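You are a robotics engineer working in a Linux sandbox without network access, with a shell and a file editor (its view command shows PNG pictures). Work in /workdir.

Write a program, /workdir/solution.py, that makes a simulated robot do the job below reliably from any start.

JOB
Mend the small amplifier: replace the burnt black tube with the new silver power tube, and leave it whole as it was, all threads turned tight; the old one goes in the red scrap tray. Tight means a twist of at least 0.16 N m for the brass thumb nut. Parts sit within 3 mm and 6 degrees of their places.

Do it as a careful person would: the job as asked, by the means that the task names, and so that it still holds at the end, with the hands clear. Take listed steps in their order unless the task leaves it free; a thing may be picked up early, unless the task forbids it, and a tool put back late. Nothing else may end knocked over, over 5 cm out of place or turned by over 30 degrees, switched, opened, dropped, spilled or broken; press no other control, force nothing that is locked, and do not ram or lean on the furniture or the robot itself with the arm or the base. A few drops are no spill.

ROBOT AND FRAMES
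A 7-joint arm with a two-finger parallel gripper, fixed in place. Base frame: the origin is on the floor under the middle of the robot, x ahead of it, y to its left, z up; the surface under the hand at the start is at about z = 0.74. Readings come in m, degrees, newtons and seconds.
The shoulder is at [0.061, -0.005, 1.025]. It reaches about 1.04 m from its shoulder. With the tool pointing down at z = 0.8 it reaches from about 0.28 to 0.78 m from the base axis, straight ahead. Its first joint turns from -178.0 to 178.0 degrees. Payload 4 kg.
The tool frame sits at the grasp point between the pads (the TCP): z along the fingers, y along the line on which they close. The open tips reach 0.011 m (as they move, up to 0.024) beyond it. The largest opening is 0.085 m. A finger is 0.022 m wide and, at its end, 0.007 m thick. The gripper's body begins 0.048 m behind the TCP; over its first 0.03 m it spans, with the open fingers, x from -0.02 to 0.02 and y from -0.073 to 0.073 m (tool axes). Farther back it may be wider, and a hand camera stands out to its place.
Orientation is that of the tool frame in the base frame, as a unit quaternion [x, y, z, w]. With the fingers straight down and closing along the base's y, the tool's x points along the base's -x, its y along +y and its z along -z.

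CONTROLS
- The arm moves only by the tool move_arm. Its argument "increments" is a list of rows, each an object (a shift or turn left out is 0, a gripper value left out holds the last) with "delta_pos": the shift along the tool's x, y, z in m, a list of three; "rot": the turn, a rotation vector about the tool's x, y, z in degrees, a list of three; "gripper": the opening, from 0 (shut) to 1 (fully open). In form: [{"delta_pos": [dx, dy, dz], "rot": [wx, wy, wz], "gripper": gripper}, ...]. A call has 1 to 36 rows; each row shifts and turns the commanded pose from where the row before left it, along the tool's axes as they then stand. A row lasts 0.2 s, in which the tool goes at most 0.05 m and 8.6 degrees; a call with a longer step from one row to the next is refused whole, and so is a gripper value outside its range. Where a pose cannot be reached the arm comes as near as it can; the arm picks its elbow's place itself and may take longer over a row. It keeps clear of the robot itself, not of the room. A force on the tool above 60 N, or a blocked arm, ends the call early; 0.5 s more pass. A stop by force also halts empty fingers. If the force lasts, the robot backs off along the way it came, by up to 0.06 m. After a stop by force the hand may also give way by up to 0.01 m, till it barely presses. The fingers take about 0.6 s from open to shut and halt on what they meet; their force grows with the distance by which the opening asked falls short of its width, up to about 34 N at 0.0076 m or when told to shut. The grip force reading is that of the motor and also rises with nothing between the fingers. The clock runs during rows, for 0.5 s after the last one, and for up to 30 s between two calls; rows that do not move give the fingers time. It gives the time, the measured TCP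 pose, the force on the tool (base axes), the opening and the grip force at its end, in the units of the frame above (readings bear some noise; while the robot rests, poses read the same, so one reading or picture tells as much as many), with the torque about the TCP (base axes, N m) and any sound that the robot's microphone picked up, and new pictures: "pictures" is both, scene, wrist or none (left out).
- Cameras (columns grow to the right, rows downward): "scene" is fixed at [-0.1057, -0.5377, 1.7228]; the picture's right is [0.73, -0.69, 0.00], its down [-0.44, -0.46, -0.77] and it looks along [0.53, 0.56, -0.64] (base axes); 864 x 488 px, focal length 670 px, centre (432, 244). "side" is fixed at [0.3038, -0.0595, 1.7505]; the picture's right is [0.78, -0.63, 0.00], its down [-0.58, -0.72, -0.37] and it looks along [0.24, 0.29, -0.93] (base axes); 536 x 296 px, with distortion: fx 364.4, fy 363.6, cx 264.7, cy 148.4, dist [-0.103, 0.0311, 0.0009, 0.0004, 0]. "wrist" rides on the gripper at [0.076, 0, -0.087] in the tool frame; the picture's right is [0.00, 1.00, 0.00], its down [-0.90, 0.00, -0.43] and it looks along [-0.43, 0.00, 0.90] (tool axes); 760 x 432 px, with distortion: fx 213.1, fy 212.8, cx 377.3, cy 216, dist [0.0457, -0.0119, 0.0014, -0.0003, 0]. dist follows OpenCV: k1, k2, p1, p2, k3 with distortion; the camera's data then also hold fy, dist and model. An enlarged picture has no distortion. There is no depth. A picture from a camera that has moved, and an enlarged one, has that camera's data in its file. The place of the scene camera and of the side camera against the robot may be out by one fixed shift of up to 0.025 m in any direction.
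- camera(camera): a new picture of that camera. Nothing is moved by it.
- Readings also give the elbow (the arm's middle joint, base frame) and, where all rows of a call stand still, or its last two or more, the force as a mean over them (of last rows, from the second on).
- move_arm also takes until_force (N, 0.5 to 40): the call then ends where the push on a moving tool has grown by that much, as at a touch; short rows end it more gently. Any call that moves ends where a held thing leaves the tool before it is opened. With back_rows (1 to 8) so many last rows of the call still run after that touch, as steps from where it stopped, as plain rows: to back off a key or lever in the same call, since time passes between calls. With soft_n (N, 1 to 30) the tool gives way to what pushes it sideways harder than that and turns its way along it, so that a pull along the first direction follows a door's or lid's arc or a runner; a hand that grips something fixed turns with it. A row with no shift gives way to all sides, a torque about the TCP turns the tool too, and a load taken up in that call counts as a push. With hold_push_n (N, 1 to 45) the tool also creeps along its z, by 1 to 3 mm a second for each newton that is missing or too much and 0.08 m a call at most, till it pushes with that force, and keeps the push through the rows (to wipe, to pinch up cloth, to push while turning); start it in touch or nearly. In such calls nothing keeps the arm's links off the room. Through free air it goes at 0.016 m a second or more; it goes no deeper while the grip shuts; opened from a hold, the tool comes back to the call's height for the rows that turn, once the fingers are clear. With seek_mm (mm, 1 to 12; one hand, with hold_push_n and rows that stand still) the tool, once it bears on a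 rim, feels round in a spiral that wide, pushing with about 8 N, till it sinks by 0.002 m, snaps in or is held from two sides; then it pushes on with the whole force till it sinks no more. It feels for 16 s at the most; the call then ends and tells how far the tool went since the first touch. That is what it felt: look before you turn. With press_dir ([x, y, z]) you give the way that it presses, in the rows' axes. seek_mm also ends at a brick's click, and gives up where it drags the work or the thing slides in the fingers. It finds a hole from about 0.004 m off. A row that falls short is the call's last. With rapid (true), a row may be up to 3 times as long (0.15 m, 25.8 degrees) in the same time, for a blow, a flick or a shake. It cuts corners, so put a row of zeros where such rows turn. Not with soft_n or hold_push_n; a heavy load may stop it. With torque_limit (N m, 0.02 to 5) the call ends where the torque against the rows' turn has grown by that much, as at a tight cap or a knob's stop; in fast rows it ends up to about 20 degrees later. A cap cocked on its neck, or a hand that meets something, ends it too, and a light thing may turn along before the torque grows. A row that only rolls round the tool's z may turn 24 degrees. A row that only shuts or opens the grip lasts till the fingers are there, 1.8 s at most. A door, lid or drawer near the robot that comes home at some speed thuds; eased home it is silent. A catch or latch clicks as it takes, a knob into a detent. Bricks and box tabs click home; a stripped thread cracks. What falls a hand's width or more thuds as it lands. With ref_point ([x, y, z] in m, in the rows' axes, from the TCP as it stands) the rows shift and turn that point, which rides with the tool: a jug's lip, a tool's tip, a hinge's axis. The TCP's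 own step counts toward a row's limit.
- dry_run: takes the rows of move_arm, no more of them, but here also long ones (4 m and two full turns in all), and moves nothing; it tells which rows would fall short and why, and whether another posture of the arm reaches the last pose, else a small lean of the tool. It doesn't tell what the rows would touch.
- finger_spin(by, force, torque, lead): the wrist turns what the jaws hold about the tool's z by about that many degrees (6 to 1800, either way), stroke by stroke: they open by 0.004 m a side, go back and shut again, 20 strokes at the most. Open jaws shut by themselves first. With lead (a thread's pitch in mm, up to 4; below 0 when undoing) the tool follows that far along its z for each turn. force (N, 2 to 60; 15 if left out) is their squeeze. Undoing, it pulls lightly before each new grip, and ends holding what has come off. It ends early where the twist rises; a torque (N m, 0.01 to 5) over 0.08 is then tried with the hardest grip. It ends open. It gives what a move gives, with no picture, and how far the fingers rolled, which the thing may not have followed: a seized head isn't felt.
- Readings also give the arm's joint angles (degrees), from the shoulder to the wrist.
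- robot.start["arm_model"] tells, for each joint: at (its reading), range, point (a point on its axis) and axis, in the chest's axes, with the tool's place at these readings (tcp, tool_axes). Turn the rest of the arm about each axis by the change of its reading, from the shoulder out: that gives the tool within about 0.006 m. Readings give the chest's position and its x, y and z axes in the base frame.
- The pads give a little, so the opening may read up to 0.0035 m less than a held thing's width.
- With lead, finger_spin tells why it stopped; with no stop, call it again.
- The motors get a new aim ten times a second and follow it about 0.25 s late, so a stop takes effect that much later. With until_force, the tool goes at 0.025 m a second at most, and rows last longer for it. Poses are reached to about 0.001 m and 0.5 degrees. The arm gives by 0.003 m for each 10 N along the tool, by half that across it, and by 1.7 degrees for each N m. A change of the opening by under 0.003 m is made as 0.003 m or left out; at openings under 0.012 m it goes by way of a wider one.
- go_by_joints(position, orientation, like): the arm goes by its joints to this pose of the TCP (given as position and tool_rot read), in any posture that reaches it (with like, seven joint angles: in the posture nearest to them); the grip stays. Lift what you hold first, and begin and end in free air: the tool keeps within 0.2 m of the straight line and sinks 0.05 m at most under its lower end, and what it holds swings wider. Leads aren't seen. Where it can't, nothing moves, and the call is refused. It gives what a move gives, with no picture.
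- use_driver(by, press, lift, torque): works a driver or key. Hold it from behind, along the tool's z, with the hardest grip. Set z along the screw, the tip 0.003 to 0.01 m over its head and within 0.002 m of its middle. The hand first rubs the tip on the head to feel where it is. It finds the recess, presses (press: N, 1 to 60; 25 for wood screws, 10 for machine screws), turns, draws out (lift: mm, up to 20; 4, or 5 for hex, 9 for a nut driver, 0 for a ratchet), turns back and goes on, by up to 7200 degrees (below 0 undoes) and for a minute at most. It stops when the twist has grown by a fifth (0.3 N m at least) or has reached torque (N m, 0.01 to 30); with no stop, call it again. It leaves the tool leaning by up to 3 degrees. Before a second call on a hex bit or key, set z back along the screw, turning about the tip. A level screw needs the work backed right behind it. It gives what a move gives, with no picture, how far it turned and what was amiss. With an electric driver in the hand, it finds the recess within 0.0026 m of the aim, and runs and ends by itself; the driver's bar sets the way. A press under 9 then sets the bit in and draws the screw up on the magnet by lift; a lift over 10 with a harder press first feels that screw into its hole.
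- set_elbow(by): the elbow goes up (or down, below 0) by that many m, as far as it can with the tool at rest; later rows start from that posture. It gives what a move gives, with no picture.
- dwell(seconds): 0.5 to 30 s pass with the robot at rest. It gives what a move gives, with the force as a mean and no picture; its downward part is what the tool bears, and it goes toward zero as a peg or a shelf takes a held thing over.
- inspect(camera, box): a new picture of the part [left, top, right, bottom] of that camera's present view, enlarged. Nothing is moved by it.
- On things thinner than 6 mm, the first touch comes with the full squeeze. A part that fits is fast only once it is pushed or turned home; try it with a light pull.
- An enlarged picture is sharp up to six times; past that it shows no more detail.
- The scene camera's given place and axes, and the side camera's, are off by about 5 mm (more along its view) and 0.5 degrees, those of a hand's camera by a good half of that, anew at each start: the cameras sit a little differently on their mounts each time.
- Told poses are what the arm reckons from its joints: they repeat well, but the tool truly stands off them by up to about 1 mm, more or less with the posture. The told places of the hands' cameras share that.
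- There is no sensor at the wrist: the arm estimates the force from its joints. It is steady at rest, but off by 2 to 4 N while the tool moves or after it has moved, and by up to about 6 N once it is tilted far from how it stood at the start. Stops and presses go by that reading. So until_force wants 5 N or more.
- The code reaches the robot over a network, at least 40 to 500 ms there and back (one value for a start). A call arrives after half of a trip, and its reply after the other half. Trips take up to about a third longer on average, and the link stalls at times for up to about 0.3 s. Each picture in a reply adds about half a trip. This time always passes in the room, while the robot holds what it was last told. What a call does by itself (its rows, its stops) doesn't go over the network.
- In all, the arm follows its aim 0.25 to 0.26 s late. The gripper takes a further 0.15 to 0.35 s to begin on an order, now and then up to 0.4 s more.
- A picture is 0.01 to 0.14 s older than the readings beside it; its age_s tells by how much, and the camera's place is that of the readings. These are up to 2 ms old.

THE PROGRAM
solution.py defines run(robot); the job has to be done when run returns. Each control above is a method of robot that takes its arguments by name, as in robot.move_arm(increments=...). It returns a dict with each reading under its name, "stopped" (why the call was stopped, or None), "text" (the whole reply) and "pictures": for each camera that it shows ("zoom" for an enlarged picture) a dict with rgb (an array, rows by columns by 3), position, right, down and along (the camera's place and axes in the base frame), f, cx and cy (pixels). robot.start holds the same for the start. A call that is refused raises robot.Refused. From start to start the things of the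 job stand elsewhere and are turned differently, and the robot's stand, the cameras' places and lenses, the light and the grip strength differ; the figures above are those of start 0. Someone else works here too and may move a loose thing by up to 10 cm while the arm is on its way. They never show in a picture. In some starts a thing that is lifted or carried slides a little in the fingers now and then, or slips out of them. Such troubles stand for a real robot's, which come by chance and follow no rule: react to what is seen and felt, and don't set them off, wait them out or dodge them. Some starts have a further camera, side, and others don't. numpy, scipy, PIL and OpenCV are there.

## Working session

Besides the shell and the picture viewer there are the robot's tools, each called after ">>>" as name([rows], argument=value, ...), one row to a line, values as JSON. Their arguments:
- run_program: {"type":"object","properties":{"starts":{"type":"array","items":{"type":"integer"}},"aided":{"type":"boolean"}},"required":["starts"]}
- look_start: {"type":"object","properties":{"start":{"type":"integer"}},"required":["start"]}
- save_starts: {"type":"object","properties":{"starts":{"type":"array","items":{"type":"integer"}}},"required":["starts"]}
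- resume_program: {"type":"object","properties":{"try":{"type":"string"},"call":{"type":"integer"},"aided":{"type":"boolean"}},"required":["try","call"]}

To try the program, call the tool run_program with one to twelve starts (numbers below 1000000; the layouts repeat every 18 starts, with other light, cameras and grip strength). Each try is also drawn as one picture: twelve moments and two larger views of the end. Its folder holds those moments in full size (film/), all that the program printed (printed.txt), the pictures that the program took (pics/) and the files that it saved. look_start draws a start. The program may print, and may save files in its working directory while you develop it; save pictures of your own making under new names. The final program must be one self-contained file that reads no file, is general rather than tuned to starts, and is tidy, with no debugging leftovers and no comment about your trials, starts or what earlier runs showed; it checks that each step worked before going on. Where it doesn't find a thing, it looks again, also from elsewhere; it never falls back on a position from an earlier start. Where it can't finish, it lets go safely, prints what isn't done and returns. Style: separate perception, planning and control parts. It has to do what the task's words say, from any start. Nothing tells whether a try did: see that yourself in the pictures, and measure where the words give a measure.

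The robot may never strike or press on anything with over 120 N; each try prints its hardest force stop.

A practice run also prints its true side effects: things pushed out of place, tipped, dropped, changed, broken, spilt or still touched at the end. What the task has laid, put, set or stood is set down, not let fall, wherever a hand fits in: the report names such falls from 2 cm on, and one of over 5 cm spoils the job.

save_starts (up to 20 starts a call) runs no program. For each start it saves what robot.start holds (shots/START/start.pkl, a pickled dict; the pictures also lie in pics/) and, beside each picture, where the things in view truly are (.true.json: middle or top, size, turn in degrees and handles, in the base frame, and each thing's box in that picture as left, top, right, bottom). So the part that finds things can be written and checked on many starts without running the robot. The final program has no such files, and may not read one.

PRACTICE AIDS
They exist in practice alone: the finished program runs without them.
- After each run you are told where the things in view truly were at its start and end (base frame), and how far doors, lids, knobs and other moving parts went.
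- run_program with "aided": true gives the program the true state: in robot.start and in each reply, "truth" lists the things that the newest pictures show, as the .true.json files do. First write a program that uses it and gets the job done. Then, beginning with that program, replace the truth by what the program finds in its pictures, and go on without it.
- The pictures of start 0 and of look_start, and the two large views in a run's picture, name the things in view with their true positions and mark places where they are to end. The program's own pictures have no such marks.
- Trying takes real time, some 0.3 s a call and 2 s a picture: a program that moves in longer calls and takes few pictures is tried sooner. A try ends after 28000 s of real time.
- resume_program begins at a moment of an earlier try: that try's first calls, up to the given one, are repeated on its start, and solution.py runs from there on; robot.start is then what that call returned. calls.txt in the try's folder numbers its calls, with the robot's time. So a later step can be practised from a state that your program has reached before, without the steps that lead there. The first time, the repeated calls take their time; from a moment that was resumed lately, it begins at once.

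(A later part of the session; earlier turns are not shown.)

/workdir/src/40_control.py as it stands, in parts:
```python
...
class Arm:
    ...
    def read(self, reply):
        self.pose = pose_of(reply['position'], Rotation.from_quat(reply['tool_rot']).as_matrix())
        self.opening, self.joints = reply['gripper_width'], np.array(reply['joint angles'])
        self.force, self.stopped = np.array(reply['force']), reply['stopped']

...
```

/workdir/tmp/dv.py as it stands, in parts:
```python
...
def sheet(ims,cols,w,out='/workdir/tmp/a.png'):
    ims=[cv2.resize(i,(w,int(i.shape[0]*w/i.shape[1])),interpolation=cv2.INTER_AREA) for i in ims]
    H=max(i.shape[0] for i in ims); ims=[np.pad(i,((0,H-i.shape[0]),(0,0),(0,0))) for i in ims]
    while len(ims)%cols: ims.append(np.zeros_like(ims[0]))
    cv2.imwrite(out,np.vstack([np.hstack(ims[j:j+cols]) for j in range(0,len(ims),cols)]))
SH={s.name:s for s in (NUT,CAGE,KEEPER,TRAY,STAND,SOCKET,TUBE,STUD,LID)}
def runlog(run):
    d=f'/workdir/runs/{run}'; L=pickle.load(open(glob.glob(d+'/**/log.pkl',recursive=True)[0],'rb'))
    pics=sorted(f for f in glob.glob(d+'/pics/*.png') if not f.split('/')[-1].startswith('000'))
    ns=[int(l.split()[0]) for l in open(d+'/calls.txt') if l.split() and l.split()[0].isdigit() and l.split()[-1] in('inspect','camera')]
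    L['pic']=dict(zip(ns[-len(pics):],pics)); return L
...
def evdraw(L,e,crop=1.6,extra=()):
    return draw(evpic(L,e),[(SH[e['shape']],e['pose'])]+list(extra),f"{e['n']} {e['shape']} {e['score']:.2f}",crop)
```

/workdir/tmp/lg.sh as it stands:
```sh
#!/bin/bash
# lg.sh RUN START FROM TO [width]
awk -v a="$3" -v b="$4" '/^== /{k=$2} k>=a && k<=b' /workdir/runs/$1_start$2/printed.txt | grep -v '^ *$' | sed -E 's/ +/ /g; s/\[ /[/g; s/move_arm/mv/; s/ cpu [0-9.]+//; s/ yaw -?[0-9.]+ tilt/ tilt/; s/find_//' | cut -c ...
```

View /workdir/tmp/a.png

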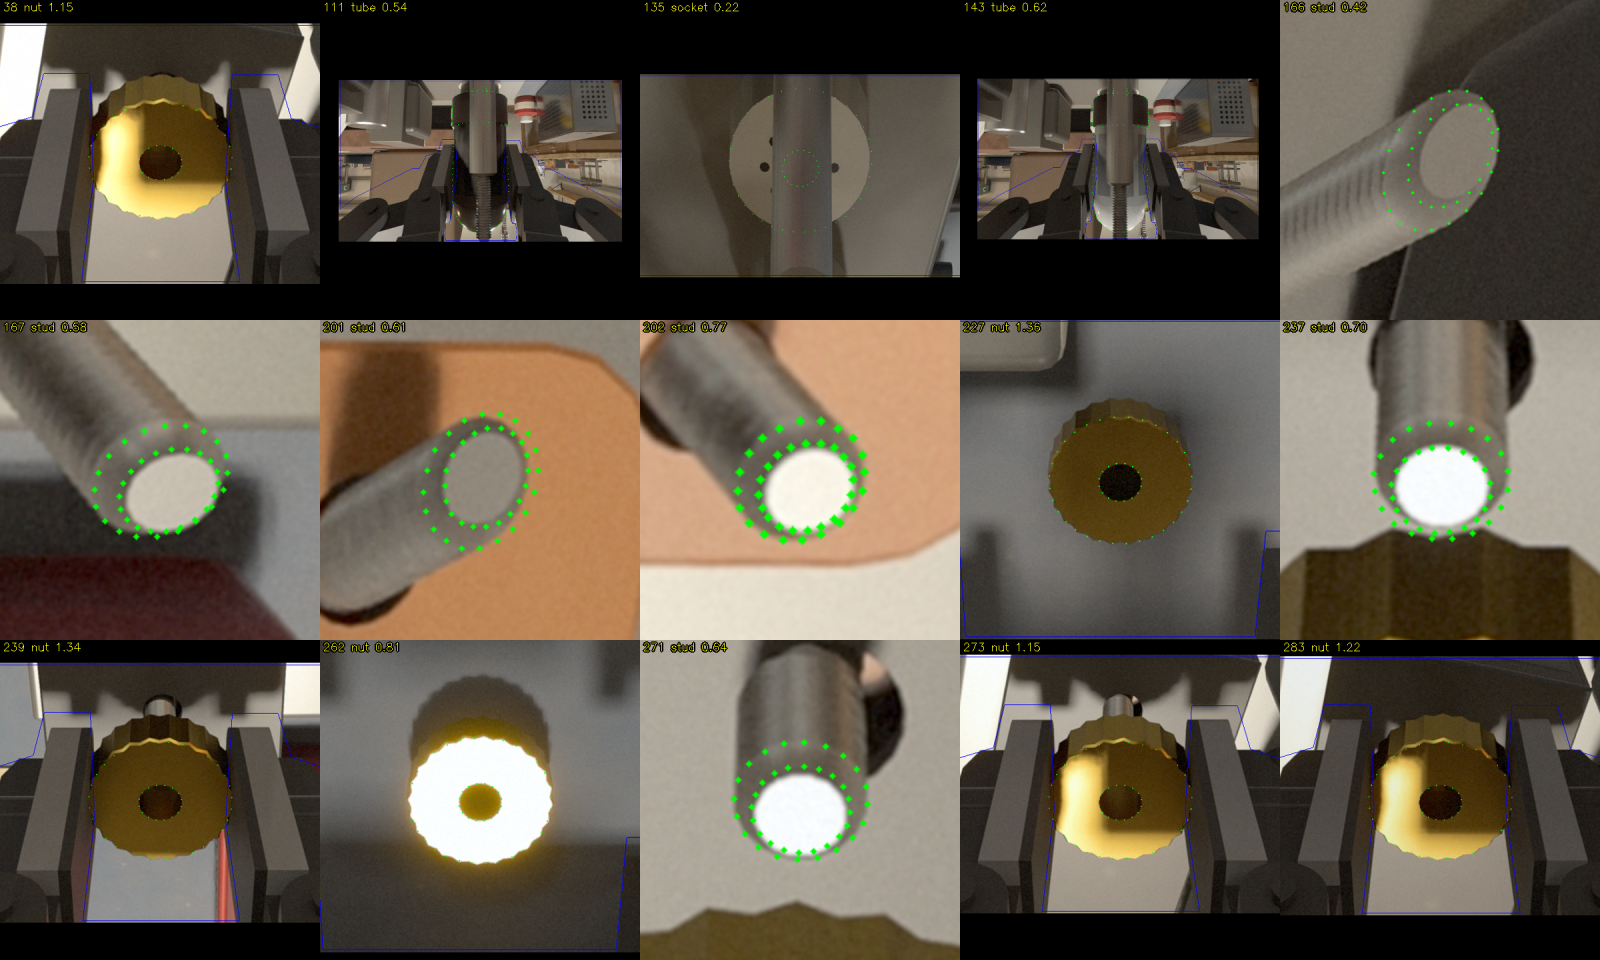

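```bash
cd /workdir; sed -i 's/| cut -c1/| sed -E "s\/STOP stopped in row ([0-9]+).*\/STOP\\1\/; s\/.until_force.: \/\/" | grep -v "as far as the arm can: row 1$" | cut -c1/' tmp/lg.sh; tmp/lg.sh 010 0 8 8 175 | head -22;  tmp/lg.sh 010 1 1 1 250 | grep -v -e '<' -e calib | head -14; tmp/lg.sh 010 9 8 8 250 | head -40
```

```text
== 8 put the black tube in the scrap tray (after call 102)
 [103] mv 20 t=350 p=[-40.1 -50.8 193.4] h=-177.7 l=-26.8 w=41.8 F=[0.7 -1.7 2.9] Tz=-0.1 j=[18 53 7 46 -11 106 -11] 
 [104] mv 20 t=355 p=[1. -40.5 184.8] h=89.7 l=-55.4 w=41.8 F=[-0.3 -2.6 -1.7] Tz=-0.08 j=[-2 45 8 87 -63 76 -47] 
 [105] mv 1 t=356 p=[0.2 -38.4 178.8] h=90.1 l=-55.0 w=41.8 F=[-0.2 -3.5 -1.7] Tz=-0.03 j=[-2 45 8 88 -63 75 -46] 
 [106] mv 1 t=356 p=[-0.2 -39.3 174.9] h=89.7 l=-54.7 w=41.8 F=[0.3 -3.5 -1.1] Tz=0.16 j=[-2 45 8 88 -63 75 -47] 
 [107] mv 14 {9} t=360 p=[-0.3 -40. 108.8] h=89.8 l=-54.6 w=41.8 F=[0.6 -2.4 -0.7] Tz=0.09 j=[-2 52 8 89 -66 71 -39] 
 [108] mv 1 t=361 p=[0.1 -39.2 109.7] h=90.2 l=-55.0 w=41.8 F=[0.8 -2.3 -2. ] Tz=0.01 j=[-2 52 8 89 -66 72 -39] 
 [109] mv 1 t=362 p=[-0.1 -39.1 109.5] h=90.2 l=-55.0 w=29.2 F=[0.8 -2.7 -1.7] Tz=0.06 j=[-2 52 8 89 -66 72 -39] 
 [110] mv 12 {35} t=365 p=[0. -39.1 132.7] h=90.2 l=-55.0 w=29.2 F=[0. -1.8 -2.8] Tz=-0.17 j=[-2 50 8 89 -65 73 -41] HEARD pop
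 <111> in_fingers tube s=0.67 [0.7 -24.2 86.6] yaw -94.2 el 84.7 moved [-0.4 -0.5 -1.7 -0. -5.3 0.2] TRUE d=[0.6 -1.2 0.1] tilt 0
 [112] mv 23 t=372 p=[-148.2 -52.2 111.9] h=134.5 l=31.9 w=29.2 F=[1.3 -1.2 1. ] Tz=0.2 j=[77 36 42 116 14 33 -98] 
 <113> near scrap tray s=0.92 [-139.2 -64.9 29.2] yaw 134.6 el 0.0 moved [0.3 3. -1.2 0. 0. 0. ] TRUE d=[0.9 -0.4 -0.7] tilt 0
 <114> in_fingers tube s=0.89 [-120.1 -80.8 107.2] yaw 133.7 el 21.9 moved [6.9 0.5 11.9 0.2 -13.5 -0.9] TRUE d=[-1.9 2.5 20.4] tilt 87
put the black tube in the scrap tray: the hand does not fit into the scrap tray
 [115] dwell 0 t=376 p=[-148.1 -52.2 111.7] h=134.6 l=32.3 w=29.2 F=[1.7 -1.6 1. ] Tz=0.07 j=[78 36 43 116 15 33 -99] 
 <116> in_fingers tube s=0.90 [-123.3 -78.2 114.9] yaw 133.0 el 29.0 moved [6.6 0.7 5.5 0.1 -7.6 -0.7] TRUE d=[-3.8 4.2 31.4] tilt 87
put the black tube in the scrap tray: the hand does not fit into the scrap tray
 [117] dwell 0 t=380 p=[-148.1 -52.2 111.7] h=134.6 l=32.3 w=29.2 F=[1.6 -1.7 1.1] Tz=0.07 j=[78 36 43 116 15 33 -99] 
 <118> in_fingers tube s=0.97 [-123.4 -78.5 114.4] yaw 132.1 el 29.1 moved [-0.3 0.2 -0.4 0. -0. -0.8] TRUE d=[-3.6 4.2 30.9] tilt 87
put the black tube in the scrap tray: the hand does not fit into the scrap tray
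 [119] dwell 0 t=385 p=[-148.1 -52.2 111.7] h=134.6 l=32.3 w=29.2 F=[1.6 -1.7 1. ] Tz=0.08 j=[78 36 43 116 15 33 -99] 
 <120> in_fingers tube s=0.94 [-123.6 -78.6 113.7] yaw 131.3 el 29.2 moved [-0.3 0.3 -0.6 0. -0.2 -0.7] TRUE d=[-3.5 4.3 30.3] tilt 87
== 1 measure the amplifier (after call 3)
 [4] mv 18 t=14 p=[-0.1 -0.1 260.4] h=179.8 l=0.0 w=85.1 F=[4.2 1.4 -0.5] Tz=0.0 j=[38 53 3 29 -2 97 7] 
 [6] mv 4 t=16 p=[-0.6 0.4 200.6] h=179.8 l=0.0 w=85.1 F=[0.7 2.2 -0.1] Tz=-0.05 j=[38 52 2 41 -2 85 7] 
 [8] mv 21 t=22 p=[-0.7 1. 200.5] h=90.3 l=-0.3 w=85.1 F=[3.3 2.1 -0.6] Tz=-0.06 j=[43 52 18 42 -14 86 -76] 
 [10] mv 11 t=25 p=[-8. 1.5 245.6] h=90.0 l=-39.9 w=85.1 F=[0.4 2.6 2.3] Tz=0.1 j=[21 63 1 23 -39 107 -73] 
 [12] mv 20 t=29 p=[-85.4 14.6 251.5] h=125.6 l=-31.5 w=85.1 F=[2.6 2.8 2. ] Tz=0.07 j=[23 61 -22 24 -4 117 -49] 
 TEXT out of reach, approached as far as the arm can: row 9 (row 9: joint 6 at its end (1 is at the shoulder); short by 0.004 m and 3.0 degrees)
measure the amplifier: the arm was stopped: it fell short
 [13] dwell 0 t=31 p=[-85.2 14.5 251.4] h=125.6 l=-31.5 w=85.1 F=[2.6 2.8 2. ] Tz=0.05 j=[23 61 -22 24 -4 117 -49] 
 [14] mv 13 t=34 p=[0.2 0.7 260.2] h=-179.9 l=-0.0 w=85.1 F=[3.5 0.9 1. ] Tz=-0.15 j=[33 53 -16 30 12 97 3] 
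 [16] mv 4 t=36 p=[0.5 0.4 199.5] h=180.0 l=-0.0 w=85.1 F=[2.2 1.8 3. ] Tz=-0.06 j=[32 54 -15 40 12 86 1] 
 [18] mv 20 t=42 p=[0. 0.5 199.5] h=90.0 l=-0.1 w=85.1 F=[3.4 2.1 -1.1] Tz=0.04 j=[38 52 1 42 -1 84 -82] 
 [20] mv 11 t=45 p=[-9. 1.9 245. ] h=90.0 l=-40.1 w=85.1 F=[1.6 2.1 -1.2] Tz=0.06 j=[18 63 -14 24 -25 104 -75] 
 [22] mv 20 t=49 p=[-89.6 15.9 249.8] h=128.5 l=-30.9 w=85.1 F=[3.1 3.9 1.7] Tz=0.14 j=[24 60 -22 25 -3 117 -46] 
== 8 put the black tube in the scrap tray (after call 102)
 [103] mv 20 t=351 p=[-40.5 -50.5 194.1] h=-177.9 l=-26.6 w=41.0 F=[-1.4 -0.8 0.8] Tz=0.04 j=[3 58 2 37 -1 111 0] 
 [104] mv 20 t=352 p=[-35.4 -49.9 193.3] h=171.3 l=-29.7 w=41.0 F=[-0.8 -0.8 3. ] Tz=0.04 j=[0 62 -2 28 -2 117 -10] 
 TEXT out of reach, approached as far as the arm can: row 3 (row 3: joint 6 at its end (1 is at the shoulder); short by 0.002 m and 4.0 degrees)
put the black tube in the scrap tray: the arm was stopped: it fell short
 [105] dwell 0 t=354 p=[-35.4 -49.9 193.7] h=171.2 l=-29.6 w=41.0 F=[-0.7 -0.8 3. ] Tz=0.03 j=[0 62 -2 28 -2 117 -10] 
 [106] mv 20 t=359 p=[-1.9 -38.2 187.2] h=94.5 l=-54.7 w=41.0 F=[1.4 -0.9 3.8] Tz=0.15 j=[-34 59 -31 63 -25 80 -62] 
put the black tube in the scrap tray: the arm was stopped: it fell short
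 [107] dwell 0 t=361 p=[-1.9 -38.1 187.1] h=94.5 l=-54.7 w=41.0 F=[1.5 -0.9 3.9] Tz=0.18 j=[-34 59 -31 63 -25 80 -62] 
 [108] mv 4 t=363 p=[-0.4 -39.3 184.2] h=90.2 l=-55.1 w=41.0 F=[1.2 -1.3 3.8] Tz=0.2 j=[-35 58 -32 65 -26 77 -66] 
 [109] set_elbow 0 {'by': 0.3} t=364 p=[-0.5 -39.3 184.3] h=90.0 l=-55.1 w=41.0 F=[1.6 -1.3 4.7] Tz=0.16 j=[-29 56 -18 66 -37 80 -60] 
 [110] mv 1 t=365 p=[0.4 -38.6 178.1] h=90.2 l=-54.7 w=41.0 F=[0.7 -0.9 4.2] Tz=0.09 j=[-29 56 -18 65 -36 80 -60] 
 [111] mv 1 t=366 p=[-0.3 -39.5 176.1] h=89.5 l=-55.1 w=41.0 F=[0.8 -0.9 4.4] Tz=0.05 j=[-29 56 -18 66 -37 80 -60] 
 [112] mv 14 {9} t=369 p=[-0.1 -39.2 109.6] h=89.6 l=-55.1 w=41.0 F=[0.8 -1.4 4.5] Tz=0.34 j=[-29 62 -17 67 -37 75 -55] 
 [113] mv 1 t=370 p=[-0.1 -39.4 109.5] h=90.0 l=-55.1 w=41.0 F=[1. -1.4 4.2] Tz=0.37 j=[-29 62 -17 67 -36 75 -54] 
 [114] mv 1 t=372 p=[0.4 -39.4 109.5] h=90.0 l=-55.1 w=29.2 F=[2.7 -1.5 4.3] Tz=0.3 j=[-29 62 -17 67 -37 75 -54] 
 [115] mv 12 {35} t=375 p=[-0.1 -39.1 132.5] h=90.1 l=-55.0 w=29.2 F=[2. -2.7 3.7] Tz=0.14 j=[-29 60 -17 67 -37 77 -55] HEARD pop
 <116> in_fingers tube s=0.60 [-0.4 -26.1 86.9] yaw -89.7 el 88.0 moved [-0.1 0.6 0.4 0. -2.1 -0.3] TRUE d=[-1.3 -1.9 0.7] tilt 0
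 [117] mv 22 t=380 p=[-20.5 -89. 226.9] h=138.9 l=-31.4 w=29.2 F=[0. -2.5 2.9] Tz=-0.16 j=[-14 62 -19 26 -2 117 -40] 
 TEXT out of reach, approached as far as the arm can: row 16 (row 16: joint 6 at its end (1 is at the shoulder); short by 0.004 m and 5.0 degrees)
put the black tube in the scrap tray: the arm was stopped: it fell short
 [118] dwell 0 t=382 p=[-20.6 -89.2 226.6] h=138.9 l=-31.4 w=29.2 F=[-0.2 -2.4 2.9] Tz=-0.18 j=[-14 62 -19 26 -2 117 -40] 
 <119> in_fingers tube s=1.00 [-17. -93.3 179.3] yaw 139.6 el 70.8 moved [0.1 0.5 -1.1 0. -2.4 0.1] TRUE d=[-0.2 -1.8 0.5] tilt 24
 [120] mv 29 t=390 p=[58.7 -221.9 110.6] h=-89.6 l=31.3 w=29.2 F=[1.4 -0.5 1.6] Tz=0.08 j=[-34 73 -46 29 13 93 105] 
 <121> near scrap tray s=0.87 [59.8 -210.4 29.2] yaw 90.0 el 0.0 moved [-3.4 -0.4 -0.6 0. 0. -0.1] TRUE d=[-0.9 -0.1 -0.5] tilt 0
 <122> in_fingers tube s=1.03 [57.6 -177.4 94. ] yaw -89.9 el 8.5 moved [0. -1.9 0.2 0. -0.5 -0. ] TRUE d=[-1.1 -0.3 1.7] tilt 86
 [123] mv 4 t=393 p=[61.1 -225.6 69.8] h=-89.5 l=32.0 w=29.2 F=[-0.1 -1.4 2.6] Tz=-0.02 j=[-34 77 -45 28 13 91 107] 
 <124> in_fingers tube s=0.95 [60.2 -180.9 53.3] yaw -89.8 el 8.4 moved [-0.1 0.3 -0.4 0. -0.6 0. ] TRUE d=[-1.4 0.3 2. ] tilt 87
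 [125] mv 1 t=395 p=[60.7 -226.3 67.1] h=-89.5 l=32.0 w=29.2 F=[-0.2 -1. 1.9] Tz=-0.01 j=[-35 77 -45 28 13 90 107] 
 [126] mv 6 {8} t=397 p=[60.4 -225.1 40.8] h=-89.5 l=32.0 w=29.2 F=[0.2 -1.1 0.8] Tz=0.17 j=[-35 79 -44 30 14 88 108] 
 [127] mv 7 {5.5} t=399 p=[60.8 -225.8 34.8] h=-89.6 l=32.4 w=29.2 F=[1.5 -1.1 2. ] Tz=0.19 j=[-35 80 -44 29 13 88 108] STOP7
 [128] mv 1 t=400 p=[60.7 -225.7 34.9] h=-90.0 l=32.5 w=33.5 F=[2. -0.8 1.5] Tz=0.2 j=[-35 80 -44 30 13 87 108] 
```

```bash
cd /workdir; cat > tmp/ov2.py <<'E'
# full picture overlays: fit (green) and prior (magenta)
exec(open('/workdir/tmp/dv.py').read())
ims=[]
for a in sys.argv[3:]:
    run,sel=a.split(':'); L=runlog(run)
    for e in L['events']:
        if e['pose'] is not None and (str(e['n']) in sel.split(',') or e['shape']==sel):
            ims.append(evdraw(L,e,None,[(SH[e['shape']],e['args'][0])] if e['f']!='find_around' else []))
sheet(ims,int(sys.argv[1]),int(sys.argv[2]))
E
python3 tmp/ov2.py 2 900 010_start0:111,114,118 010_start6:114,132,143
```

```text
(no output)
```

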